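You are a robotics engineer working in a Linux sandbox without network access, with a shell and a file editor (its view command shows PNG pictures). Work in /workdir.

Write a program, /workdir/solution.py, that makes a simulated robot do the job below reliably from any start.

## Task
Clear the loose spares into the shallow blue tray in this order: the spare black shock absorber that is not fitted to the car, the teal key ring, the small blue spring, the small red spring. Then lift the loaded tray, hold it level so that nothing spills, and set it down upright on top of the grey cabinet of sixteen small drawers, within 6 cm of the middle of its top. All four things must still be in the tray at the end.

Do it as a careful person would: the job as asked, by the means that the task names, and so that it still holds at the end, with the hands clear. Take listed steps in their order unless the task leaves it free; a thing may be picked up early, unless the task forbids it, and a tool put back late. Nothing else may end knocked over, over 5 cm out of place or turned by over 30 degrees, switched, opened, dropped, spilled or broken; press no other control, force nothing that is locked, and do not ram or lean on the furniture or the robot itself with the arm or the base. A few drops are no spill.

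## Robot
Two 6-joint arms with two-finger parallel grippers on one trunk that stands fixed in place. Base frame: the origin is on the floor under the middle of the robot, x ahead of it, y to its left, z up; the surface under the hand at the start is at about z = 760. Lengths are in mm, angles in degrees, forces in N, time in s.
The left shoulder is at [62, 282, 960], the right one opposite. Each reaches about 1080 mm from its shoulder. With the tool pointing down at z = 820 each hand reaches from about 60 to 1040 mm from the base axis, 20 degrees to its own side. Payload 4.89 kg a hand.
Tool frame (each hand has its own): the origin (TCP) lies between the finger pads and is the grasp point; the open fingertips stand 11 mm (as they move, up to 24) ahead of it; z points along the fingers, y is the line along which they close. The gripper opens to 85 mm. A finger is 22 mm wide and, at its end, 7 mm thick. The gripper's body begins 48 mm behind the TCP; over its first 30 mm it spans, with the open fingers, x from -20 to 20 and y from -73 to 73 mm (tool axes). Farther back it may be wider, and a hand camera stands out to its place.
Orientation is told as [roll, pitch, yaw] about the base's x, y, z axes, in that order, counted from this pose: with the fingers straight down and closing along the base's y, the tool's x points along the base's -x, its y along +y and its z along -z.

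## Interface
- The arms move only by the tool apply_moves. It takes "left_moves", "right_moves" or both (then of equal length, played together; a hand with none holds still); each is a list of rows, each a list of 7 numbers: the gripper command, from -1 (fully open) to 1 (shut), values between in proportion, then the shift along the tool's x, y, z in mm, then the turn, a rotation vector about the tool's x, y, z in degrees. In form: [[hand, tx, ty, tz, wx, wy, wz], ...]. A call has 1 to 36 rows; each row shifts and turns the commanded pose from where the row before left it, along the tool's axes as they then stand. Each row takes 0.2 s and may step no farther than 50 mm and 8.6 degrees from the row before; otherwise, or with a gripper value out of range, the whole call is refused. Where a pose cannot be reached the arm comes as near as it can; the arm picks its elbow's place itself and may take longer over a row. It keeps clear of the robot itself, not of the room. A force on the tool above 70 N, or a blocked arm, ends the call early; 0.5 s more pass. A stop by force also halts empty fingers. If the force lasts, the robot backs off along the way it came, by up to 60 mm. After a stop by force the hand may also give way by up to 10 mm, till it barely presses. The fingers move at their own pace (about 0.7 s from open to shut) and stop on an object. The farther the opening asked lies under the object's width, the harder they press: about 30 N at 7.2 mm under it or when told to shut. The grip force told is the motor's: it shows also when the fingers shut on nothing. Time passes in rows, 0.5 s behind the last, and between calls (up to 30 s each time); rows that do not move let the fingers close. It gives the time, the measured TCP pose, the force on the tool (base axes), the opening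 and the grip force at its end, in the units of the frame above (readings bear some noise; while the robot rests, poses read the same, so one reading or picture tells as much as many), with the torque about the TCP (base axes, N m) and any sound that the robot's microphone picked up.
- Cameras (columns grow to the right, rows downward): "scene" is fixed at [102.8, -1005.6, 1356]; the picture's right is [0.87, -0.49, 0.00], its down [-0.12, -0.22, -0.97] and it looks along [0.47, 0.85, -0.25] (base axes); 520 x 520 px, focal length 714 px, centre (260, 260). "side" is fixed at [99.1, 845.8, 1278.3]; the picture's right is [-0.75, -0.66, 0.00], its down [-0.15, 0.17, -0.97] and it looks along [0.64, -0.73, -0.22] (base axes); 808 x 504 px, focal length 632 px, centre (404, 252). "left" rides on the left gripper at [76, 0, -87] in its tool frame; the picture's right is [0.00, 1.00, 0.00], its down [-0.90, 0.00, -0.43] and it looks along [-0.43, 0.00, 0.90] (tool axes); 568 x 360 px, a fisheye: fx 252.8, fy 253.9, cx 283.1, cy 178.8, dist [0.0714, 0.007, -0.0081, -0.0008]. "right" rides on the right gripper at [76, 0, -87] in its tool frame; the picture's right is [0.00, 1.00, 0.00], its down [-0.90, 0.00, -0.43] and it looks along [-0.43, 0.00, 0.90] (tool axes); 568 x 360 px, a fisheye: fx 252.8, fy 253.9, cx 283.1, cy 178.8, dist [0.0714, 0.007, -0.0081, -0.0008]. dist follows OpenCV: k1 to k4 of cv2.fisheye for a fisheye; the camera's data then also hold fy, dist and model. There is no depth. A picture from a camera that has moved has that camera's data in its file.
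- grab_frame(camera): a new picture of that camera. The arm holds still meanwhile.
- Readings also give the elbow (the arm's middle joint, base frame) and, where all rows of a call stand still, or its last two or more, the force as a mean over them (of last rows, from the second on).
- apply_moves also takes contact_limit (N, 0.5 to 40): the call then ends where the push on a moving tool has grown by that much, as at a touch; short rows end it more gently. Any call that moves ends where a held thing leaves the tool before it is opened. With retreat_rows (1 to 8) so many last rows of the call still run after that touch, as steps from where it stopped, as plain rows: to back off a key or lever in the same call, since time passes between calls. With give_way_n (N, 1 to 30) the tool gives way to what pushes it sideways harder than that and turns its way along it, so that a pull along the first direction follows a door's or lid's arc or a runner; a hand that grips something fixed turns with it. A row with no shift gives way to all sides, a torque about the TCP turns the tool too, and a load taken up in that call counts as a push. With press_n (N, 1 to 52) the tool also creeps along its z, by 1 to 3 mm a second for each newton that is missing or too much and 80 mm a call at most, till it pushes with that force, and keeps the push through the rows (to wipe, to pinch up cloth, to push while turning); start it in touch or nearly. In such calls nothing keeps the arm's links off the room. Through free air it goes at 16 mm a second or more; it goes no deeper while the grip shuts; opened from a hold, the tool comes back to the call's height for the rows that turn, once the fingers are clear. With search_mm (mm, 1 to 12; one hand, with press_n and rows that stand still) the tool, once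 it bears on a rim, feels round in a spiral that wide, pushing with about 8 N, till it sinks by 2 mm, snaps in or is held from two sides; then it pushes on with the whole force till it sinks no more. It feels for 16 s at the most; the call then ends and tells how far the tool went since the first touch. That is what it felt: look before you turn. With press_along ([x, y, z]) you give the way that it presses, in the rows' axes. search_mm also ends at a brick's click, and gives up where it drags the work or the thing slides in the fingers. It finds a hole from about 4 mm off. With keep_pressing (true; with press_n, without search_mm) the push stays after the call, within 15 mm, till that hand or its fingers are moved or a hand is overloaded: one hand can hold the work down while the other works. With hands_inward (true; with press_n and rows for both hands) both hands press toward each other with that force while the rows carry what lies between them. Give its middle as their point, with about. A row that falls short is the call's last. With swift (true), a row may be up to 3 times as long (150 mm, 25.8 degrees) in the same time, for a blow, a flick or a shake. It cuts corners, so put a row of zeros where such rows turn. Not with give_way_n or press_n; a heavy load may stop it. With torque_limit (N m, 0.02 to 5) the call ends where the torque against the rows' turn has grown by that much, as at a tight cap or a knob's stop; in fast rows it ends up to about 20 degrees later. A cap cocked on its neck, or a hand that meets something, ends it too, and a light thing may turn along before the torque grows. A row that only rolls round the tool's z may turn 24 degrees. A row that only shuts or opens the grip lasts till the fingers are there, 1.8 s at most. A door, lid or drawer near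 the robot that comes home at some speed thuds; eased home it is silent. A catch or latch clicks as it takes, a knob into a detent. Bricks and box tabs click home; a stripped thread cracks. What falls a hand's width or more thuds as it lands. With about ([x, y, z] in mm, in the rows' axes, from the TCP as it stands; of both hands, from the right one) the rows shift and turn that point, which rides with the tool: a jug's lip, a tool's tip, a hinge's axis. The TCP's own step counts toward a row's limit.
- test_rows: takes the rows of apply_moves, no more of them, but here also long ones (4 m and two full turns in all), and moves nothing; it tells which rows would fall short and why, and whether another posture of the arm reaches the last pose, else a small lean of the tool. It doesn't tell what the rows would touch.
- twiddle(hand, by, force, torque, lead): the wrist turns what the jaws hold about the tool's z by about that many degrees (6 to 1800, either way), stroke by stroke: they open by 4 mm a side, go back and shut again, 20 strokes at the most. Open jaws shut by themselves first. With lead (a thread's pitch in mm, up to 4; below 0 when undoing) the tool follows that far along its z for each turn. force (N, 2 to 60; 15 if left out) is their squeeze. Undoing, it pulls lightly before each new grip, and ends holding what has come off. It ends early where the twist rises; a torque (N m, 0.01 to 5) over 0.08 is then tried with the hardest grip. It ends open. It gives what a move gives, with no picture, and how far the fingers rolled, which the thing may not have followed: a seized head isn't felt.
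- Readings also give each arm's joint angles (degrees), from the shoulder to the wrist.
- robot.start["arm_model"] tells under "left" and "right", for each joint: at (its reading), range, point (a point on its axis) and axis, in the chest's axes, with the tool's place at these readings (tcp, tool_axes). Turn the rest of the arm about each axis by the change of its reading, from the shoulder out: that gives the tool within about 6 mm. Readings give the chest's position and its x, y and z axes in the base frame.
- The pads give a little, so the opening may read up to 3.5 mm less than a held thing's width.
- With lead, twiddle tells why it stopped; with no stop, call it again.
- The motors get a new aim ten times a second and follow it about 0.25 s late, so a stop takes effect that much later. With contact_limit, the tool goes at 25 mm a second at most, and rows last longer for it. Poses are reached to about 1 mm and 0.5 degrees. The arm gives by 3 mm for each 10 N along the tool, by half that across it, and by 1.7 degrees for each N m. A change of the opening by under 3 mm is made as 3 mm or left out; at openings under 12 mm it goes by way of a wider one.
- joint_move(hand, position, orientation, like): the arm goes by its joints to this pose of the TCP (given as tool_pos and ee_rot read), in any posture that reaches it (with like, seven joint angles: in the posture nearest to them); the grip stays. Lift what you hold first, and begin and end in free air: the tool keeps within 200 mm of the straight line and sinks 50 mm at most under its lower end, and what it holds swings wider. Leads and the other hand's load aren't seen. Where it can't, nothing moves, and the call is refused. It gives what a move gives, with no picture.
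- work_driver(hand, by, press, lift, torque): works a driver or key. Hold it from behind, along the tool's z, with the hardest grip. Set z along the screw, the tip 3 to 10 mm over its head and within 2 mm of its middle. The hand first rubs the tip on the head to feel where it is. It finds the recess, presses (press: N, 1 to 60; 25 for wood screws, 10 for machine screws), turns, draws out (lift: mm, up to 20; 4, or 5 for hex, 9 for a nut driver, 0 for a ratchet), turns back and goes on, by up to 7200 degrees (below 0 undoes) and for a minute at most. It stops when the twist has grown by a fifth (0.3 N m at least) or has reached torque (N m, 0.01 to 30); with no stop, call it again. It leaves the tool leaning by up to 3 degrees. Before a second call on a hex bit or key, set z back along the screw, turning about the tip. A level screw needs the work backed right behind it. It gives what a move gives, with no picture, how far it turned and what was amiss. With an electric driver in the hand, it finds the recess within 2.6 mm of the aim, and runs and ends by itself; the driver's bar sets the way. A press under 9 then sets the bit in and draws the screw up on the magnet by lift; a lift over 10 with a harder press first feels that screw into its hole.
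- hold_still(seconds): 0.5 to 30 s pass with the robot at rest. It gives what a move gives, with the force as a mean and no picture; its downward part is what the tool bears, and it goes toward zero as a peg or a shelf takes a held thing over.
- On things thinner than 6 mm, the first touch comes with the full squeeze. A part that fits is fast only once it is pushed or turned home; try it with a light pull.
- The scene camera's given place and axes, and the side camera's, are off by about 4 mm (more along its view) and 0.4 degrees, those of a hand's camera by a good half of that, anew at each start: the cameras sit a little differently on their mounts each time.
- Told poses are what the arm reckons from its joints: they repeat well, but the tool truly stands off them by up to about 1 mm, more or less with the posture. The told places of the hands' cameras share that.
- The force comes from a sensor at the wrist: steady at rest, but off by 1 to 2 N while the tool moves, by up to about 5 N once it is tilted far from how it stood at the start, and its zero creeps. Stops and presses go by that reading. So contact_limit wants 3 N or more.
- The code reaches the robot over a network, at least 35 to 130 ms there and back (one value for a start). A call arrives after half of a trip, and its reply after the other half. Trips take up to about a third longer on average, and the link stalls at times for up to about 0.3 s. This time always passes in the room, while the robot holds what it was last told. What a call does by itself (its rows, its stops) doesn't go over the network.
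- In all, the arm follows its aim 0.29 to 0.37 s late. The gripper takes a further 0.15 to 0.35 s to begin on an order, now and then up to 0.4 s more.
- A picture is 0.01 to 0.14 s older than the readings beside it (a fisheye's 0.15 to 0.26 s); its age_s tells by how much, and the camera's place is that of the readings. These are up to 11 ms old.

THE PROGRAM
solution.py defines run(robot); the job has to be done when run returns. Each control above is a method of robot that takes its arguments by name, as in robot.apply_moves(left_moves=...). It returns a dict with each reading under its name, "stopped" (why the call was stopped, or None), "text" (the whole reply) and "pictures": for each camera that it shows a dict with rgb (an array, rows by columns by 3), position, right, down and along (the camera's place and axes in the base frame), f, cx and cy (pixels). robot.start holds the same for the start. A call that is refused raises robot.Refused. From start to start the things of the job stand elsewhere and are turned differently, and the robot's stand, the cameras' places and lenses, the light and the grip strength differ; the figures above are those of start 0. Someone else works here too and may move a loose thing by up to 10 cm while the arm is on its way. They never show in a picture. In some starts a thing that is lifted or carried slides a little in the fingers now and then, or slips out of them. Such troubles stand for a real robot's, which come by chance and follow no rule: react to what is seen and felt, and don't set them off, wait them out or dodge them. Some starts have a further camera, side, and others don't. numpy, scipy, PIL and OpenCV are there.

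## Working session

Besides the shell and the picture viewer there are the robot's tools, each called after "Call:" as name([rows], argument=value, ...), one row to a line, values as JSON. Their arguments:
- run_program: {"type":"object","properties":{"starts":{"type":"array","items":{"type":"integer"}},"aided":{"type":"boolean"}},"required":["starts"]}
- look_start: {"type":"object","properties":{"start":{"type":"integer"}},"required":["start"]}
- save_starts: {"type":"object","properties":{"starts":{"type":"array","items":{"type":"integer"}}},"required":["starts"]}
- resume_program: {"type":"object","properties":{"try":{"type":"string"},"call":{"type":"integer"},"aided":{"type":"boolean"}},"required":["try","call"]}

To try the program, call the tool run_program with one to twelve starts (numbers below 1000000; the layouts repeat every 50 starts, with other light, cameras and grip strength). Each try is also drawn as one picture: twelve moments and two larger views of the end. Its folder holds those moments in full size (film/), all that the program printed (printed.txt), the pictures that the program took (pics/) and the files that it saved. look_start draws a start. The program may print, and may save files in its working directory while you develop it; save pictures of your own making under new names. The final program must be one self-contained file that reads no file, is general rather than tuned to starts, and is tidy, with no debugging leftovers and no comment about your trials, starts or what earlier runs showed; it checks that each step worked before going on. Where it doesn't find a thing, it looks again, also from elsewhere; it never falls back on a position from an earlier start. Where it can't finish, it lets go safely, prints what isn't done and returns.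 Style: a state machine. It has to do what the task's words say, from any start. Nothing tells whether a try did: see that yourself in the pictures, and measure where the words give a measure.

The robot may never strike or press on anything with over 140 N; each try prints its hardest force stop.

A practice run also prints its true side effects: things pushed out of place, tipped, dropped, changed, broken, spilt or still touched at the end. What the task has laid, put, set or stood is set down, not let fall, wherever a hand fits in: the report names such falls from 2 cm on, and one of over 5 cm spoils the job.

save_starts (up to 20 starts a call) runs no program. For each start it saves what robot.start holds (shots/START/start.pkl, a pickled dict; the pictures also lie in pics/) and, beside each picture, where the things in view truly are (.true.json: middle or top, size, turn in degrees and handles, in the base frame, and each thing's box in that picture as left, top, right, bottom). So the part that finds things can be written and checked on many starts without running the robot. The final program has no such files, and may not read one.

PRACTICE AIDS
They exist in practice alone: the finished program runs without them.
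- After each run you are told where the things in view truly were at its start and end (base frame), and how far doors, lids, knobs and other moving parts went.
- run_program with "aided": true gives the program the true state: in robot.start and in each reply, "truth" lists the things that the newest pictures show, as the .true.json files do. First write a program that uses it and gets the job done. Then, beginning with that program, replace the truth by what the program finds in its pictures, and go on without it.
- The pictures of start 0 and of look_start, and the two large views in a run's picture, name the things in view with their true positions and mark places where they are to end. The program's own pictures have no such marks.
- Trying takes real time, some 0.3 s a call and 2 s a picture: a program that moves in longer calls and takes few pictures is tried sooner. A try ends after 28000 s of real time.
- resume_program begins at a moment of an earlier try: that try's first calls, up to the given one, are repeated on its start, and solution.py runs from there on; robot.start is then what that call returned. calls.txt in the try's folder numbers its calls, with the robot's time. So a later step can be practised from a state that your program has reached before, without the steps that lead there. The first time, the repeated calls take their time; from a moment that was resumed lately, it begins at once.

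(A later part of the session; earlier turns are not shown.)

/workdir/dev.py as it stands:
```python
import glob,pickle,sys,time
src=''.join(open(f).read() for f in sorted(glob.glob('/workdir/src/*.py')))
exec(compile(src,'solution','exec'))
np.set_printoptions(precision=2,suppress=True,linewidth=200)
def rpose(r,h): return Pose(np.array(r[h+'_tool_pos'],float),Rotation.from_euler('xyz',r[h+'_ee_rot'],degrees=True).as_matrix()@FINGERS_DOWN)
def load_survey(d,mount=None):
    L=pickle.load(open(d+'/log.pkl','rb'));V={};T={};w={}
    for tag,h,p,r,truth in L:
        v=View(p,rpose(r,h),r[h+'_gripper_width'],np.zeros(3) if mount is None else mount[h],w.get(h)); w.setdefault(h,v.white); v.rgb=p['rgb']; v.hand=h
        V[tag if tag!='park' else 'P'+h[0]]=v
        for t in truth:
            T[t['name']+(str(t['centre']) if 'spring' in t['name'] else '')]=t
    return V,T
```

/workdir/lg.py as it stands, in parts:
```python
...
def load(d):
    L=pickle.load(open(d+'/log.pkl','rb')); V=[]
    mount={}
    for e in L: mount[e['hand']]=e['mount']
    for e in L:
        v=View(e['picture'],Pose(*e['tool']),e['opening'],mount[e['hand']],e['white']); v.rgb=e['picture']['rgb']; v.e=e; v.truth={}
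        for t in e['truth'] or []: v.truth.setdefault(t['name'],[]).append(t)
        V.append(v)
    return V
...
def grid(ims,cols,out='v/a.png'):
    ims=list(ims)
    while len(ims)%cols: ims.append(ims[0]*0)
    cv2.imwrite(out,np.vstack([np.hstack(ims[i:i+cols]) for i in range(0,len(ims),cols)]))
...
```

Call:
run_program(starts=[0,1,2,4,5,6,13,17], aided=true)

```text
start 0: the program ran to its end; ended at 364 s after 166 calls; force stops 0; side effects: none; picture: runs/013_start0/film.png
truly, at the start (base frame, mm): shock absorber middle [884.0, -228.0, 781.0], turned -90.0 degrees; parts tray middle [586.0, 48.0, 770.0], turned -111.0 degrees; key ring middle [908.0, 76.0, 777.0], turned 180.0 degrees; shock spring middle [800.0, 190.0, 772.0], turned -4.0 degrees; shock spring middle [691.0, 40.0, 772.0], turned -150.0 degrees; small parts cabinet top top [985.0, 315.0, 1060.0], turned -90.0 degrees
truly, at the end (base frame, mm): shock absorber middle [991.0, 297.0, 1072.0], turned -37.0 degrees; parts tray middle [977.0, 296.0, 1070.0], turned -175.0 degrees; key ring middle [957.0, 296.0, 1067.0], turned -45.0 degrees; shock spring middle [1005.0, 318.0, 1076.0], turned -78.0 degrees; shock spring middle [946.0, 272.0, 1076.0], turned 142.0 degrees; small parts cabinet top top [985.0, 315.0, 1060.0], turned -90.0 degrees; wire spool middle [400.0, -300.0, 775.0], turned -90.0 degrees
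truly, parts that move: upper wheel nuts drawer slides from 0 (shut) to 125 (open) mm: 0 at the start, 0 to 0 on the way, 0 at the end; upper washers drawer slides from 0 (shut) to 125 (open) mm: 0 at the start, 0 to 0 on the way, 0 at the end; drive pins drawer slides from 0 (shut) to 125 (open) mm: 0 at the start, 0 to 0 on the way, 0 at the end; lower wheel nuts drawer slides from 0 (shut) to 125 (open) mm: 0 at the start, 0 to 0 on the way, 0 at the end; upper screws drawer slides from 0 (shut) to 125 (open) mm: 0 at the start, 0 to 0 on the way, 0 at the end; lower washers drawer slides from 0 (shut) to 125 (open) mm: 0 at the start, 0 to 0 on the way, 0 at the end; shocks drawer slides from 0 (shut) to 125 (open) mm: 0 at the start, 0 to 0 on the way, 0 at the end; upper spur gears drawer slides from 0 (shut) to 125 (open) mm: 0 at the start, 0 to 0 on the way, 0 at the end
Setback: the key ring is not in the hand.
Setback: the blue spring does not show under the hand.
Setback: there is no clear way for the left arm.
Setback: there is no clear way for the left arm.
Setback: there is no clear way for the left arm.
Setback: there is no clear way for the left arm.
Setback: there is no clear way for the left arm.
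Setback: there is no clear way for the left arm.
Setback: there is no clear way for the left arm.
Setback: there is no clear way for the left arm.
Setback: there is no clear way for the left arm.
Setback: there is no clear way for the left arm.
Setback: there is no clear way for the left arm.
Setback: there is no clear way for the left arm.
Setback: there is no clear way for the left arm.
Setback: there is no clear way for the left arm.
Setback: there is no clear way for the left arm.
Setback: there is no clear way for the left arm.
Setback: there is no clear way for the left arm.
Setback: there is no clear way for the left arm.
Setback: there is no clear way for the left arm.
Not done: the tray is not set on the cabinet.

start 1: the program ran to its end; ended at 368 s after 174 calls; force stops 0; side effects: connector was pushed out of place; caliper was pushed out of place; picture: runs/013_start1/film.png
truly, at the start (base frame, mm): shock absorber middle [884.0, -278.0, 781.0], turned -90.0 degrees; parts tray middle [833.0, 203.0, 770.0], turned 107.0 degrees; key ring middle [839.0, -111.0, 777.0], turned 91.0 degrees; shock spring middle [627.0, -280.0, 772.0], turned -141.0 degrees; shock spring middle [549.0, -254.0, 772.0], turned 40.0 degrees; small parts cabinet top top [985.0, 265.0, 1060.0], turned -90.0 degrees
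truly, at the end (base frame, mm): shock absorber middle [1008.0, 260.0, 1072.0], turned -121.0 degrees; parts tray middle [986.0, 263.0, 1070.0], turned 170.0 degrees; key ring middle [969.0, 265.0, 1067.0], turned -92.0 degrees; shock spring middle [988.0, 269.0, 1076.0], turned -1.0 degrees; shock spring middle [1016.0, 236.0, 1076.0], turned 74.0 degrees; small parts cabinet top top [985.0, 265.0, 1060.0], turned -90.0 degrees; wire spool middle [400.0, -350.0, 775.0], turned -90.0 degrees
truly, parts that move: upper wheel nuts drawer slides from 0 (shut) to 125 (open) mm: 0 at the start, 0 to 0 on the way, 0 at the end; drive pins drawer slides from 0 (shut) to 125 (open) mm: 0 at the start, 0 to 0 on the way, 0 at the end; upper washers drawer slides from 0 (shut) to 125 (open) mm: 0 at the start, 0 to 0 on the way, 0 at the end; upper screws drawer slides from 0 (shut) to 125 (open) mm: 0 at the start, 0 to 0 on the way, 0 at the end; lower wheel nuts drawer slides from 0 (shut) to 125 (open) mm: 0 at the start, 0 to 0 on the way, 0 at the end; shocks drawer slides from 0 (shut) to 125 (open) mm: 0 at the start, 0 to 0 on the way, 0 at the end; lower washers drawer slides from 0 (shut) to 125 (open) mm: 0 at the start, 0 to 0 on the way, 0 at the end; lower screws drawer slides from 0 (shut) to 125 (open) mm: 0 at the start, 0 to 0 on the way, 0 at the end
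Setback: the key ring is not in the hand.
Done: the loaded tray stands 1 mm from the middle of the cabinet's top.

start 2: the program ran to its end; ended at 281 s after 152 calls; force stops 0; side effects: none; picture: runs/013_start2/film.png
truly, at the start (base frame, mm): shock absorber middle [884.0, -228.0, 781.0], turned -90.0 degrees; parts tray middle [627.0, 33.0, 770.0], turned 14.0 degrees; key ring middle [840.0, 27.0, 777.0], turned 62.0 degrees; shock spring middle [790.0, 169.0, 772.0], turned -126.0 degrees; shock spring middle [763.0, 55.0, 772.0], turned 21.0 degrees; small parts cabinet top top [985.0, 315.0, 1060.0], turned -90.0 degrees
truly, at the end (base frame, mm): shock absorber middle [1003.0, 311.0, 1072.0], turned -132.0 degrees; parts tray middle [984.0, 314.0, 1070.0], turned -10.0 degrees; key ring middle [969.0, 321.0, 1067.0], turned 26.0 degrees; shock spring middle [952.0, 333.0, 1076.0], turned -128.0 degrees; shock spring middle [1012.0, 289.0, 1076.0], turned 30.0 degrees; small parts cabinet top top [985.0, 315.0, 1060.0], turned -90.0 degrees; wire spool middle [400.0, -300.0, 775.0], turned -90.0 degrees
truly, parts that move: upper wheel nuts drawer slides from 0 (shut) to 125 (open) mm: 0 at the start, 0 to 0 on the way, 0 at the end; upper washers drawer slides from 0 (shut) to 125 (open) mm: 0 at the start, 0 to 0 on the way, 0 at the end; drive pins drawer slides from 0 (shut) to 125 (open) mm: 0 at the start, 0 to 0 on the way, 0 at the end; lower wheel nuts drawer slides from 0 (shut) to 125 (open) mm: 0 at the start, 0 to 0 on the way, 0 at the end; upper screws drawer slides from 0 (shut) to 125 (open) mm: 0 at the start, 0 to 0 on the way, 0 at the end; lower washers drawer slides from 0 (shut) to 125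 (open) mm: 0 at the start, 0 to 0 on the way, 0 at the end; shocks drawer slides from 0 (shut) to 125 (open) mm: 0 at the start, 0 to 0 on the way, 0 at the end; upper spur gears drawer slides from 0 (shut) to 125 (open) mm: 0 at the start, 0 to 0 on the way, 0 at the end
Setback: the blue spring is not in the hand.
Done: the loaded tray stands 1 mm from the middle of the cabinet's top.

start 4: the program ran to its end; ended at 273 s after 139 calls; force stops 0; side effects: none; picture: runs/013_start4/film.png
truly, at the start (base frame, mm): shock absorber middle [834.0, -278.0, 781.0], turned -90.0 degrees; parts tray middle [564.0, -11.0, 770.0], turned -140.0 degrees; key ring middle [793.0, -201.0, 777.0], turned -50.0 degrees; shock spring middle [737.0, 146.0, 772.0], turned -172.0 degrees; shock spring middle [625.0, -275.0, 772.0], turned 71.0 degrees; small parts cabinet top top [935.0, 265.0, 1060.0], turned -90.0 degrees; car work stand middle [510.0, -175.0, 785.0], turned 0.0 degrees
truly, at the end (base frame, mm): shock absorber middle [955.0, 265.0, 1072.0], turned -42.0 degrees; parts tray middle [935.0, 265.0, 1070.0], turned 180.0 degrees; key ring middle [912.0, 268.0, 1067.0], turned 100.0 degrees; shock spring middle [937.0, 245.0, 1076.0], turned 125.0 degrees; shock spring middle [972.0, 285.0, 1076.0], turned 64.0 degrees; small parts cabinet top top [935.0, 265.0, 1060.0], turned -90.0 degrees; wire spool middle [350.0, -350.0, 775.0], turned -90.0 degrees
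truly, parts that move: upper wheel nuts drawer slides from 0 (shut) to 125 (open) mm: 0 at the start, 0 to 0 on the way, 0 at the end; drive pins drawer slides from 0 (shut) to 125 (open) mm: 0 at the start, 0 to 0 on the way, 0 at the end; upper washers drawer slides from 0 (shut) to 125 (open) mm: 0 at the start, 0 to 0 on the way, 0 at the end; upper screws drawer slides from 0 (shut) to 125 (open) mm: 0 at the start, 0 to 0 on the way, 0 at the end; lower wheel nuts drawer slides from 0 (shut) to 125 (open) mm: 0 at the start, 0 to 0 on the way, 0 at the end; shocks drawer slides from 0 (shut) to 125 (open) mm: 0 at the start, 0 to 0 on the way, 0 at the end; lower washers drawer slides from 0 (shut) to 125 (open) mm: 0 at the start, 0 to 0 on the way, 0 at the end; lower screws drawer slides from 0 (shut) to 125 (open) mm: 0 at the start, 0 to 0 on the way, 0 at the end
Done: the loaded tray stands 0 mm from the middle of the cabinet's top.

start 5: the program ran to its end; ended at 328 s after 159 calls; force stops 0; side effects: none; picture: runs/013_start5/film.png
truly, at the start (base frame, mm): shock absorber middle [834.0, -228.0, 781.0], turned -90.0 degrees; parts tray middle [784.0, 226.0, 770.0], turned 71.0 degrees; key ring middle [832.0, -10.0, 777.0], turned -87.0 degrees; shock spring middle [722.0, -36.0, 772.0], turned 27.0 degrees; shock spring middle [607.0, -166.0, 772.0], turned -164.0 degrees; small parts cabinet top top [935.0, 315.0, 1060.0], turned -90.0 degrees
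truly, at the end (base frame, mm): shock absorber middle [914.0, 314.0, 1072.0], turned -42.0 degrees; parts tray middle [935.0, 315.0, 1070.0], turned 0.0 degrees; key ring middle [958.0, 312.0, 1067.0], turned -84.0 degrees; shock spring middle [935.0, 322.0, 1076.0], turned -83.0 degrees; shock spring middle [901.0, 297.0, 1076.0], turned 167.0 degrees; small parts cabinet top top [935.0, 315.0, 1060.0], turned -90.0 degrees; wire spool middle [350.0, -300.0, 775.0], turned -90.0 degrees
truly, parts that move: upper wheel nuts drawer slides from 0 (shut) to 125 (open) mm: 0 at the start, 0 to 0 on the way, 0 at the end; upper washers drawer slides from 0 (shut) to 125 (open) mm: 0 at the start, 0 to 0 on the way, 0 at the end; drive pins drawer slides from 0 (shut) to 125 (open) mm: 0 at the start, 0 to 0 on the way, 0 at the end; lower wheel nuts drawer slides from 0 (shut) to 125 (open) mm: 0 at the start, 0 to 0 on the way, 0 at the end; upper screws drawer slides from 0 (shut) to 125 (open) mm: 0 at the start, 0 to 0 on the way, 0 at the end; lower washers drawer slides from 0 (shut) to 125 (open) mm: 0 at the start, 0 to 0 on the way, 0 at the end; shocks drawer slides from 0 (shut) to 125 (open) mm: 0 at the start, 0 to 0 on the way, 0 at the end; lower screws drawer slides from 0 (shut) to 125 (open) mm: 0 at the start, 0 to 0 on the way, 0 at the end
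Done: the loaded tray stands 0 mm from the middle of the cabinet's top.

start 6: the program ran to its end; ended at 276 s after 150 calls; force stops 0; side effects: none; picture: runs/013_start6/film.png
truly, at the start (base frame, mm): shock absorber middle [834.0, -278.0, 781.0], turned -90.0 degrees; parts tray middle [624.0, 22.0, 770.0], turned -173.0 degrees; key ring middle [806.0, -42.0, 777.0], turned 50.0 degrees; shock spring middle [696.0, -66.0, 772.0], turned 0.0 degrees; shock spring middle [532.0, 27.0, 772.0], turned -125.0 degrees; small parts cabinet top top [935.0, 265.0, 1060.0], turned -90.0 degrees
truly, at the end (base frame, mm): shock absorber middle [952.0, 264.0, 1072.0], turned 58.0 degrees; parts tray middle [934.0, 264.0, 1070.0], turned 180.0 degrees; key ring middle [919.0, 269.0, 1067.0], turned 40.0 degrees; shock spring middle [901.0, 278.0, 1076.0], turned 31.0 degrees; shock spring middle [968.0, 243.0, 1076.0], turned -149.0 degrees; small parts cabinet top top [935.0, 265.0, 1060.0], turned -90.0 degrees; wire spool middle [350.0, -350.0, 775.0], turned -90.0 degrees
truly, parts that move: upper wheel nuts drawer slides from 0 (shut) to 125 (open) mm: 0 at the start, 0 to 0 on the way, 0 at the end; drive pins drawer slides from 0 (shut) to 125 (open) mm: 0 at the start, 0 to 0 on the way, 0 at the end; upper washers drawer slides from 0 (shut) to 125 (open) mm: 0 at the start, 0 to 0 on the way, 0 at the end; upper screws drawer slides from 0 (shut) to 125 (open) mm: 0 at the start, 0 to 0 on the way, 0 at the end; lower wheel nuts drawer slides from 0 (shut) to 125 (open) mm: 0 at the start, 0 to 0 on the way, 0 at the end; shocks drawer slides from 0 (shut) to 125 (open) mm: 0 at the start, 0 to 0 on the way, 0 at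 the end; lower washers drawer slides from 0 (shut) to 125 (open) mm: 0 at the start, 0 to 0 on the way, 0 at the end; lower screws drawer slides from 0 (shut) to 125 (open) mm: 0 at the start, 0 to 0 on the way, 0 at the end
Setback: the red spring does not show under the hand.
Done: the loaded tray stands 1 mm from the middle of the cabinet's top.

start 13: the program ran to its end; ended at 425 s after 197 calls; force stops 0; side effects: connector was pushed out of place; caliper was pushed out of place; picture: runs/013_start13/film.png
truly, at the start (base frame, mm): shock absorber middle [884.0, -328.0, 781.0], turned -90.0 degrees; parts tray middle [852.0, 87.0, 770.0], turned 106.0 degrees; key ring middle [891.0, -93.0, 777.0], turned -143.0 degrees; shock spring middle [553.0, -11.0, 772.0], turned -158.0 degrees; shock spring middle [622.0, -102.0, 772.0], turned 132.0 degrees; small parts cabinet top top [985.0, 215.0, 1060.0], turned -90.0 degrees
truly, at the end (base frame, mm): shock absorber middle [966.0, 223.0, 1072.0], turned 39.0 degrees; parts tray middle [987.0, 215.0, 1070.0], turned 160.0 degrees; key ring middle [1008.0, 210.0, 1067.0], turned 47.0 degrees; shock spring middle [991.0, 215.0, 1076.0], turned -180.0 degrees; shock spring middle [976.0, 198.0, 1076.0], turned -179.0 degrees; small parts cabinet top top [985.0, 215.0, 1060.0], turned -90.0 degrees; wire spool middle [400.0, -400.0, 775.0], turned -90.0 degrees
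truly, parts that move: drive pins drawer slides from 0 (shut) to 125 (open) mm: 0 at the start, 0 to 0 on the way, 0 at the end; upper wheel nuts drawer slides from 0 (shut) to 125 (open) mm: 0 at the start, 0 to 0 on the way, 0 at the end; upper screws drawer slides from 0 (shut) to 125 (open) mm: 0 at the start, 0 to 0 on the way, 0 at the end; upper washers drawer slides from 0 (shut) to 125 (open) mm: 0 at the start, 0 to 0 on the way, 0 at the end; shocks drawer slides from 0 (shut) to 125 (open) mm: 0 at the start, 0 to 0 on the way, 0 at the end; lower wheel nuts drawer slides from 0 (shut) to 125 (open) mm: 0 at the start, 0 to 0 on the way, 0 at the end; lower screws drawer slides from 0 (shut) to 125 (open) mm: 0 at the start, 0 to 0 on the way, 0 at the end; upper pinions drawer slides from 0 (shut) to 125 (open) mm: 0 at the start, 0 to 0 on the way, 0 at the end
Setback: the key ring is not in the hand.
Setback: the key ring is not in the hand.
Setback: the tray has moved.
Done: the loaded tray stands 1 mm from the middle of the cabinet's top.

start 17: the program ran to its end; ended at 470 s after 210 calls; force stops 0; side effects: none; picture: runs/013_start17/film.png
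truly, at the start (base frame, mm): shock absorber middle [884.0, -228.0, 781.0], turned -90.0 degrees; parts tray middle [845.0, 187.0, 770.0], turned -71.0 degrees; key ring middle [970.0, 67.0, 777.0], turned -10.0 degrees; shock spring middle [659.0, -106.0, 772.0], turned 147.0 degrees; shock spring middle [663.0, -52.0, 772.0], turned 167.0 degrees; small parts cabinet top top [985.0, 315.0, 1060.0], turned -90.0 degrees
truly, at the end (base frame, mm): shock absorber middle [996.0, 310.0, 1072.0], turned 118.0 degrees; parts tray middle [977.0, 314.0, 1070.0], turned 160.0 degrees; key ring middle [959.0, 325.0, 1067.0], turned 62.0 degrees; shock spring middle [976.0, 303.0, 1076.0], turned -5.0 degrees; shock spring middle [944.0, 332.0, 1078.0], turned -35.0 degrees; small parts cabinet top top [985.0, 315.0, 1060.0], turned -90.0 degrees; wire spool middle [400.0, -300.0, 775.0], turned -90.0 degrees
truly, parts that move: upper wheel nuts drawer slides from 0 (shut) to 125 (open) mm: 0 at the start, 0 to 0 on the way, 0 at the end; upper washers drawer slides from 0 (shut) to 125 (open) mm: 0 at the start, 0 to 0 on the way, 0 at the end; drive pins drawer slides from 0 (shut) to 125 (open) mm: 0 at the start, 0 to 0 on the way, 0 at the end; lower wheel nuts drawer slides from 0 (shut) to 125 (open) mm: 0 at the start, 0 to 0 on the way, 0 at the end; upper screws drawer slides from 0 (shut) to 125 (open) mm: 0 at the start, 0 to 0 on the way, 0 at the end; lower washers drawer slides from 0 (shut) to 125 (open) mm: 0 at the start, 0 to 0 on the way, 0 at the end; shocks drawer slides from 0 (shut) to 125 (open) mm: 0 at the start, 0 to 0 on the way, 0 at the end; lower screws drawer slides from 0 (shut) to 125 (open) mm: 0 at the start, 0 to 0 on the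 way, 0 at the end
Setback: the tray is not in the hand.
Setback: the key ring does not show under the hand.
Setback: the key ring is not in the hand.
Setback: the tray has moved.
Done: the loaded tray stands 7 mm from the middle of the cabinet's top.
```

```bash
cd /workdir; python su.py 13 | sed -E 's/( !! travel there is no clear way for the left arm)+/ !!NOWAY/g'; grep -h -A1 "scan_bench" runs/013_start1/log.txt | head -3; sed -n '/== pick key/,/== put/p' runs/013_start1/log.txt | cut -c1-190 | head -50
```

```text
013_start0  | SCAN | shock p-6 a-6 > p-6 a0 | key c7.8 s50 p30 r-4 a-3 !! lose_load the key ring is not in the hand | key c4.7 s20 p36 r-4 a-1 > HELD[3, -6, 2] t37 p36 r-4 a1 | blue !! pick the blue spring does not show under the hand | blue a-1 > a-2 | red a-0 > a-0 | TAKE p-28 a-1 > p-28 r-1 a2 !!NOWAY | GIVE
013_start1  | SCAN | SHIFT a-0 > p-1 r-3 a6 | shock p-12 a-3 > HELD[0, 0, 0] t11 p-12 a0 | key p-6 a2 !! lose_load the key ring is not in the hand | key s10 p12 a-9 > HELD[-7, 5, 2] t12 p12 a0 | blue a0 > a0 | red a1 > a-0 | TAKE p28 a-0 > p28 a0 | FINISH
013_start13  | SCAN | SHIFT p20 a0 > p20 a-0 | shock p12 a-6 > HELD[0, 4, 1] t12 p12 a-0 | key p6 a-0 !! lose_load the key ring is not in the hand | key c5.2 s40 p-12 r4 a-1 !! lose_load the key ring is not in the hand | key c2.6 s20 p6 r-4 a-4 > HELD[10, 2, 0] t2 p6 r-4 a1 HELD[10, 2, 0] t2 | blue a0 > HELD[-1, 0, 0] t8 a-0 | red a-1 > a-3 | TAKE p28 a-0 !! confirm_tray the tray has moved | TAKE p-28 a-0 > p-31 a-1 | FINISH
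013_start17  | SCAN | SHIFT p20 a0 > STOP(the held thing left the tool; the comman) !! lose_load the tray is not in the hand | SHIFT a-0 > r-1 a-2 | shock p-6 a-6 > p-6 a0 | key c8.4 s50 !! pick the key ring does not show under the hand | key c2.6 s20 p24 r-4 a1 STOP(the held thing left the tool; the comman) !! lose_load the key ring is not in the hand | key c3.4 s20 p36 a0 > HELD[6, 1, -4] t35 p36 a0 | blue a-0 > a-2 | red a-0 > a6 | TAKE p28 a-1 !! confirm_tray the tray has moved | TAKE p-28 a-0 > p-28 r-1 a-0 | FINISH
013_start2  | SCAN | shock p-6 a-3 > p-6 a-0 | key a-1 > a0 | blue a-0 !! lose_load the blue spring is not in the hand | blue a1 > a-2 | red a0 > a-0 | TAKE p28 a0 > p28 a-1 | FINISH
013_start4  | SCAN | shock a-1 > a2 | key p-12 a3 > HELD[6, -2, 1] t12 p-12 a0 | blue a0 > a-3 | red a-0 > a1 | TAKE p22 a-1 > p23 a-1 | FINISH
013_start5  | SCAN | SHIFT a1 > p-1 r1 a2 | shock p6 a-6 > p6 a0 | key a0 > a0 | blue a0 > a0 | red a-0 > a-1 | TAKE p22 a-1 > p22 a-0 | FINISH
013_start6  | SCAN | shock p-6 a-4 > p-6 a-1 | key a-1 > a-1 | blue a0 > a-2 | red !! pick the red spring does not show under the hand | red a1 > a-1 | TAKE p22 a-1 > p22 a-1 | FINISH
== scan_bench shock absorber cpu 1
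   #9 apply l n10 t12 [600.1 379.7 999.3] [0.1 -0.3 -29.8] w 85.1 0.0 F [0.5 0.2 -0.1] 
== pick key ring cpu 33
  grasp cost 0.1 skew 0
   #77 apply r n1 t174 [854.3 -62.8 904.7] [0.0 -7.9 0.1] w 32.0 0.0 F [0.3 0.3 -0.4] 
   #78 apply r n15 t177 [843.9 -121.3 846.0] [-0.1 5.9 79.7] w 32.0 0.1 F [-0.5 0.0 0.3] 
   #79 look 29 r 
   #80 apply r n35 t182 [842.6 -119.5 797.6] [0.0 5.9 79.6] w 32.0 0.1 F [-0.2 0.0 1.4] stopped in row 21 (right hand): the force on the tool changed by as much as was asked; the commanded p
  lower goal [842.6 -119.1 795.8] yaw 80 pitch -6 roll 0 above 1.8
   #81 apply r n1 t183 [842.5 -120.5 798.7] [0.0 5.9 79.6] w 32.0 0.1 F [-0.5 0.0 0.0] 
   #82 apply r n1 t184 [842.5 -120.5 798.7] [0.0 5.9 79.6] w 0.0 28.6 F [-0.4 0.0 -0.2] 
  !! lose_load the key ring is not in the hand
  noted key ring [842.9 -117.6 760.0] yaw 79.8 tilt 0.0 [44.0 17.0 7.0] |true-est [-3.9 6.6 13.5] yaw 91 tilt 0
== recover key ring cpu 34
   #83 apply r n1 t186 [842.5 -120.5 798.6] [0.0 5.9 79.6] w 20.1 0.0 F [-0.5 -0.1 -0.1] 
   #84 apply r n7 t188 [841.9 -119.8 848.5] [0.0 5.9 79.6] w 20.1 0.0 F [0.7 0.8 0.2] 
   #85 apply r n1 t189 [841.9 -119.8 849.1] [0.0 5.9 79.6] w 85.1 0.0 F [0.8 0.5 -0.5] 
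== choose key ring cpu 34
== locate key ring cpu 34
   #86 apply r n15 t194 [855.6 -172.2 891.7] [-0.2 -8.1 0.3] w 85.1 0.1 F [-0.1 0.0 -0.3] 
   #87 look 30 r key ring [903.0 -131.0 777.0] 111
   #88 apply r n5 t196 [855.1 -62.6 891.3] [-0.3 -8.0 -0.2] w 85.1 0.1 F [-0.1 0.0 -1.3] 
   #89 look 31 r 
  noted key ring [901.4 -129.9 782.6] yaw 108.0 tilt 0.0 [44.0 17.0 7.0] |true-est [1.6 -1.1 -9.1] yaw 111 tilt 0
== locate key ring cpu 35
   #90 apply r n6 t198 [896.5 -185.7 914.5] [0.0 -15.9 0.1] w 85.1 0.0 F [0.7 0.6 -0.9] 
   #91 look 32 r 
   #92 apply r n5 t200 [895.4 -74.4 913.9] [-0.1 -15.9 0.1] w 85.1 0.0 F [1.0 0.0 -0.5] 
   #93 look 33 r 
  noted key ring [904.4 -131.7 781.1] yaw 106.8 tilt 0.0 [44.0 17.0 7.0] |true-est [-1.4 0.7 -7.6] yaw 111 tilt 0
== pick key ring cpu 35
  grasp cost 0.8 skew 10
   #94 apply r n1 t202 [895.5 -74.7 913.9] [0.0 -15.9 0.1] w 33.3 0.1 F [1.1 0.0 -0.7] 
   #95 apply r n11 t205 [904.5 -132.9 857.8] [0.4 -12.0 -63.5] w 33.3 0.0 F [0.8 0.2 -0.7] 
   #96 look 34 r 
   #97 apply r n35 t212 [905.5 -131.6 798.2] [-0.1 -11.8 -62.9] w 33.3 0.1 F [1.1 0.1 0.2] stopped in row 35 (right hand): the force on the tool changed by as much as was asked; the commande
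  lower goal [906.0 -132.4 807.6] yaw -63 pitch 12 roll -0 above -9.4
   #98 apply r n1 t213 [908.0 -136.6 799.2] [-0.1 -11.8 -62.9] w 33.3 0.1 F [0.7 0.4 -0.8] 
   #99 apply r n1 t215 [907.9 -136.6 800.4] [-0.1 -11.8 -62.9] w 18.2 35.5 F [0.4 -0.2 0.4] 
   #100 apply r n9 t217 [907.8 -136.4 849.7] [-0.1 -11.8 -62.9] w 18.2 35.6 F [0.9 0.0 -0.9] 
== put key ring cpu 36
```

```bash
cd /workdir && grep -n "look" runs/013_start1/log.txt | sed -n '22,45p' | cut -c1-100 | tr '\n' ';'; python lg.py runs/013_start1 "[19,20,21,22,23,24,25,26,27,28,29,30]" 3 0.9
```

```text
83:   #54 look 21 r ;89:   #57 look 22 r ;97:   #63 look 23 r shock abs [672.0 33.0 855.0] -81 tilt 11;101:   #65 look 24 r shock abs [687.0 -32.0 806.0] -153 tilt 1;106:   #67 look 25 r shock abs [687.0 -33.0 772.0] -153 tilt 1;115:   #72 look 26 r ;121:   #74 look 27 r ;123:   #76 look 28 r ;129:   #79 look 29 r ;143:   #87 look 30 r key ring [903.0 -131.0 777.0] 111;145:   #89 look 31 r ;149:   #91 look 32 r ;151:   #93 look 33 r ;157:   #96 look 34 r ;165:   #102 look 35 r key ring [687.0 -51.0 854.0] 128 tilt 12;169:   #104 look 36 r key ring [657.0 -11.0 803.0] -123;174:   #106 look 37 r key ring [657.0 -9.0 767.0] -123;183:   #111 look 38 r ;189:   #113 look 39 r ;191:   #115 look 40 r ;197:   #118 look 41 r ;204:   #123 look 42 r shock spr [718.0 -17.0 853.0] -141;208:   #125 look 43 r shock spr [677.0 -16.0 813.0] -33;213:   #127 look 44 r shock spr [675.0 -15.0 776.0] -33;
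```

View /workdir/v/a.png

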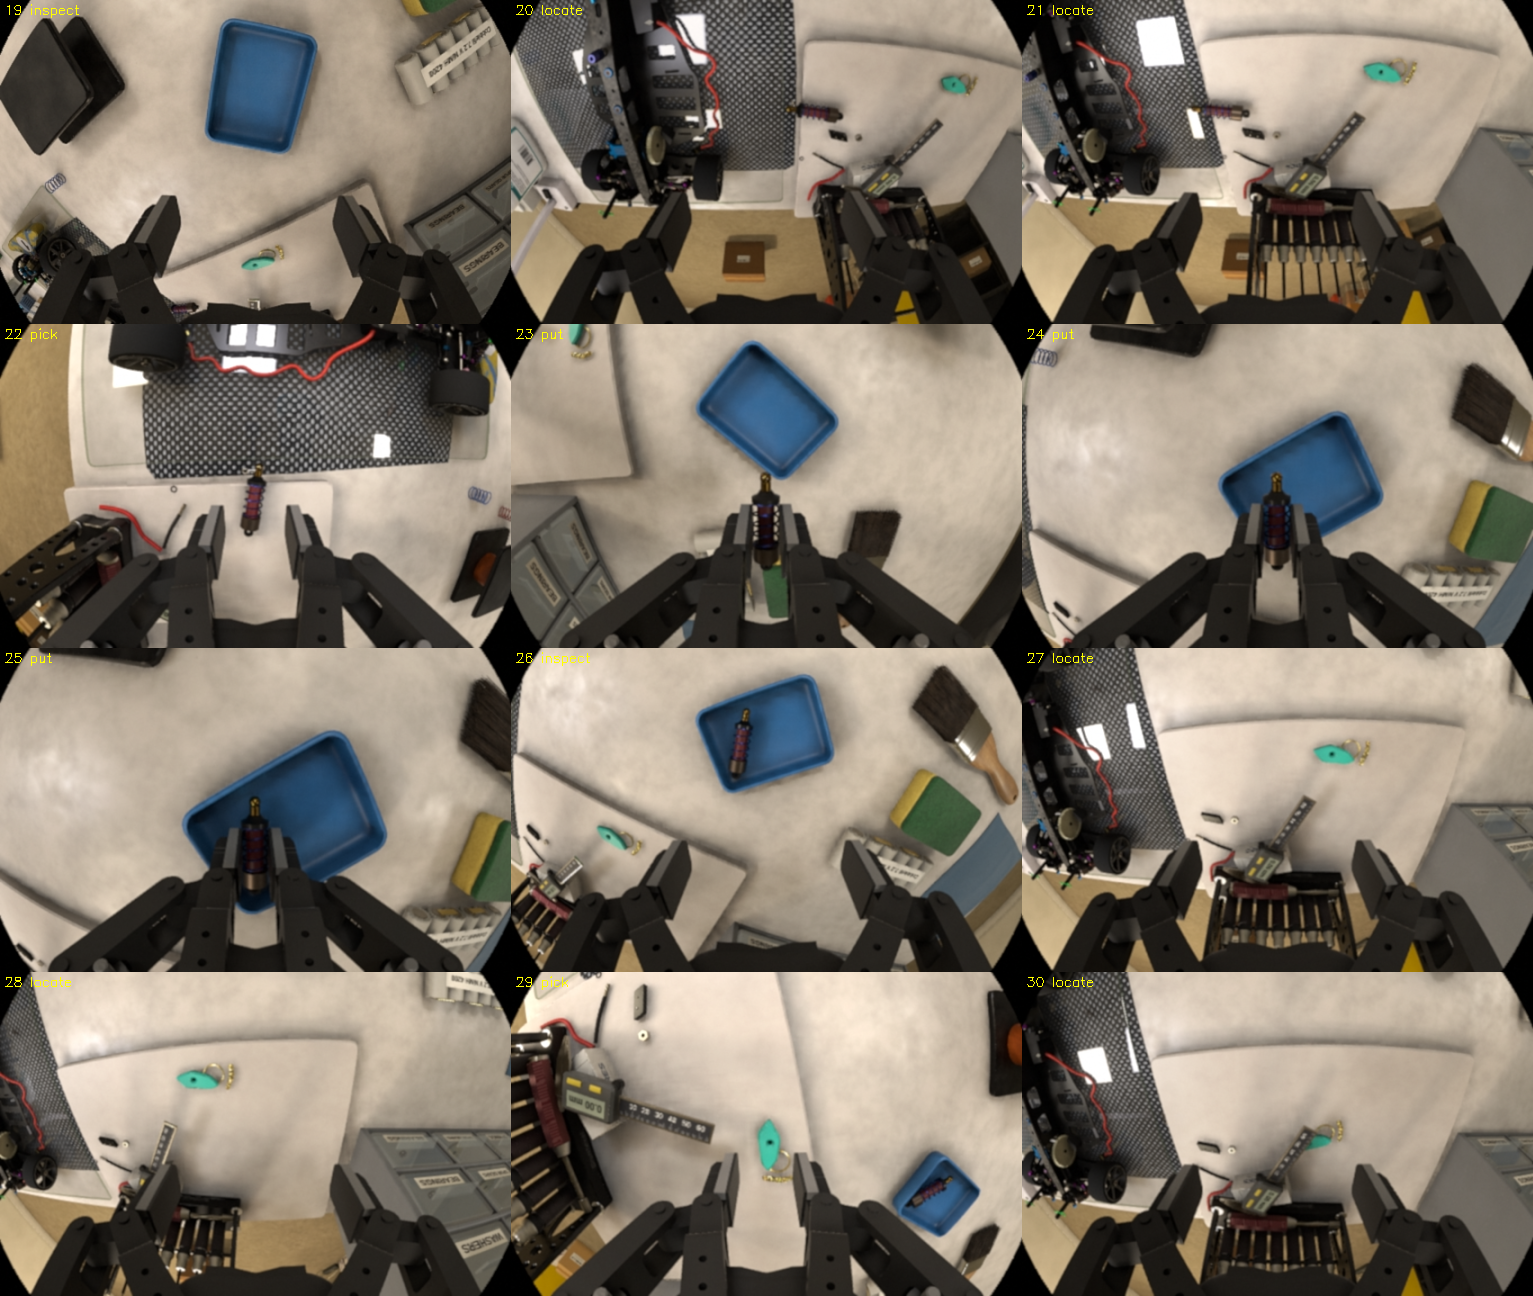

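```bash
cd /workdir && sed -n '/== locate key/,/== put key/p' runs/013_start13/log.txt | grep -v "apply . n1 " | cut -c1-150 | head -70;  python - <<'E'
from lg import *
ims=[]
for d,idx in [('runs/013_start1',[32,34,38]),('runs/013_start13',[28,29,30,31,32,33])]:
    L=pickle.load(open(d+'/log.pkl','rb'))
    for i in idx:
        im=np.ascontiguousarray(L[i]['picture']['rgb'][:,30:-30,::-1]); cv2.putText(im,'%d %s'%(i,L[i]['state']),(4,14),0,0.45,(0,255,255),1); ims.append(im)
grid(ims,3)
E
```

```text
== locate key ring cpu 34
   #73 apply r n9 t168 [909.0 -173.4 886.7] [15.1 -8.0 -0.1] w 85.1 0.1 F [0.0 0.1 -1.5] 
   #74 look 27 r 
   #75 apply r n5 t169 [903.9 -67.5 914.6] [15.1 -8.1 -0.1] w 85.1 0.1 F [0.2 -0.2 -0.9] 
   #76 look 28 r 
  noted key ring [895.5 -87.2 771.3] yaw -153.3 tilt 0.0 [44.0 17.0 7.0] |true-est [-4.5 -5.8 2.2] yaw -143 tilt 0
== pick key ring cpu 34
  grasp cost 0.1 skew 0
   #78 apply r n8 t174 [898.4 -85.7 847.1] [0.1 -5.8 26.5] w 32.6 0.0 F [-0.5 -0.2 -1.0] 
   #79 look 29 r 
   #80 apply r n35 t179 [897.5 -86.9 796.9] [0.0 -5.9 26.9] w 32.6 0.3 F [-0.3 -0.2 0.1] stopped in row 24 (right hand): the force on the tool changed
  lower goal [897.5 -86.7 797.0] yaw 27 pitch 6 roll 0 above -0.1
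  !! lose_load the key ring is not in the hand
  noted key ring [894.3 -88.4 760.0] yaw -153.3 tilt 0.0 [44.0 17.0 7.0] |true-est [-3.3 -4.6 13.5] yaw -143 tilt 0
== recover key ring cpu 35
   #84 apply r n7 t185 [897.1 -86.8 848.5] [-0.1 -6.4 27.0] w 20.0 0.0 F [-0.4 0.3 -1.2] 
== choose key ring cpu 35
== locate key ring cpu 36
   #86 apply r n11 t190 [909.3 -174.5 873.4] [14.8 -7.7 0.0] w 85.1 0.1 F [0.1 0.3 -1.6] 
   #87 look 30 r key ring [885.0 -184.0 777.0] -151
   #88 apply r n5 t192 [905.2 -66.7 901.3] [15.2 -8.2 0.0] w 85.1 0.2 F [0.0 -0.4 -1.1] 
   #89 look 31 r 
  noted key ring [891.0 -178.9 768.6] yaw -161.9 tilt 0.0 [44.0 17.0 7.0] |true-est [-6.0 -5.1 4.9] yaw -151 tilt 0
== locate key ring cpu 36
   #90 apply r n7 t195 [885.1 -235.1 900.9] [-0.2 -16.2 0.1] w 85.1 0.0 F [-0.4 -0.1 -1.0] 
   #91 look 32 r 
   #92 apply r n5 t197 [885.1 -123.3 899.8] [0.1 -15.5 0.0] w 85.1 0.0 F [-0.4 -0.2 -0.6] 
   #93 look 33 r 
  noted key ring [889.3 -178.7 770.7] yaw -161.1 tilt 0.0 [44.0 17.0 7.0] |true-est [-4.3 -5.3 2.8] yaw -151 tilt 0
== pick key ring cpu 36
  grasp cost 5.2 skew 40
   #95 apply r n14 t202 [893.2 -174.1 848.6] [-4.4 12.1 58.6] w 46.2 0.0 F [-0.4 0.1 -0.4] 
   #96 look 34 r 
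   #97 apply r n35 t208 [893.7 -173.1 797.4] [-3.6 12.0 58.7] w 46.2 0.1 F [-0.3 -0.2 0.6] stopped in row 25 (right hand): the force on the tool chang
  lower goal [893.7 -173.3 798.2] yaw 59 pitch -12 roll 4 above -0.8
  !! lose_load the key ring is not in the hand
  noted key ring [889.5 -178.3 760.0] yaw -121.1 tilt 0.0 [44.0 17.0 7.0] |true-est [-4.5 -5.7 13.5] yaw -151 tilt 0
== recover key ring cpu 37
   #101 apply r n7 t214 [893.4 -173.7 850.6] [-3.8 11.9 58.6] w 20.0 0.1 F [-0.4 -0.2 -1.3] 
== choose key ring cpu 37
== locate key ring cpu 38
   #103 apply r n24 t223 [902.6 -233.6 891.5] [-0.1 -7.8 0.2] w 85.1 0.0 F [-0.4 0.7 -1.1] 
   #104 look 35 r key ring [889.0 -190.0 777.0] -123
   #105 apply r n5 t224 [901.7 -123.4 891.4] [-0.1 -7.9 0.2] w 85.1 0.1 F [-0.1 0.3 -0.8] 
   #106 look 36 r 
  noted key ring [889.0 -183.4 775.5] yaw -136.1 tilt 0.0 [44.0 17.0 7.0] |true-est [0.0 -6.6 -2.0] yaw -123 tilt 0
== pick key ring cpu 38
  grasp cost 2.6 skew 20
   #108 apply r n19 t231 [891.0 -178.5 852.7] [4.0 -6.0 -116.4] w 36.6 0.0 F [-0.6 0.8 -0.5] 
   #109 look 37 r 
   #110 apply r n35 t238 [892.5 -176.8 797.9] [3.8 -6.0 -115.8] w 36.6 0.1 F [-0.4 0.1 0.2] stopped in row 29 (right hand): the force on the tool chan
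  lower goal [892.7 -177.3 802.3] yaw -116 pitch 6 roll -4 above -4.4
   #113 apply r n9 t242 [892.0 -178.7 850.3] [3.9 -6.0 -115.8] w 18.1 41.6 F [-0.4 -0.3 -2.2] 
== put key ring cpu 39
```

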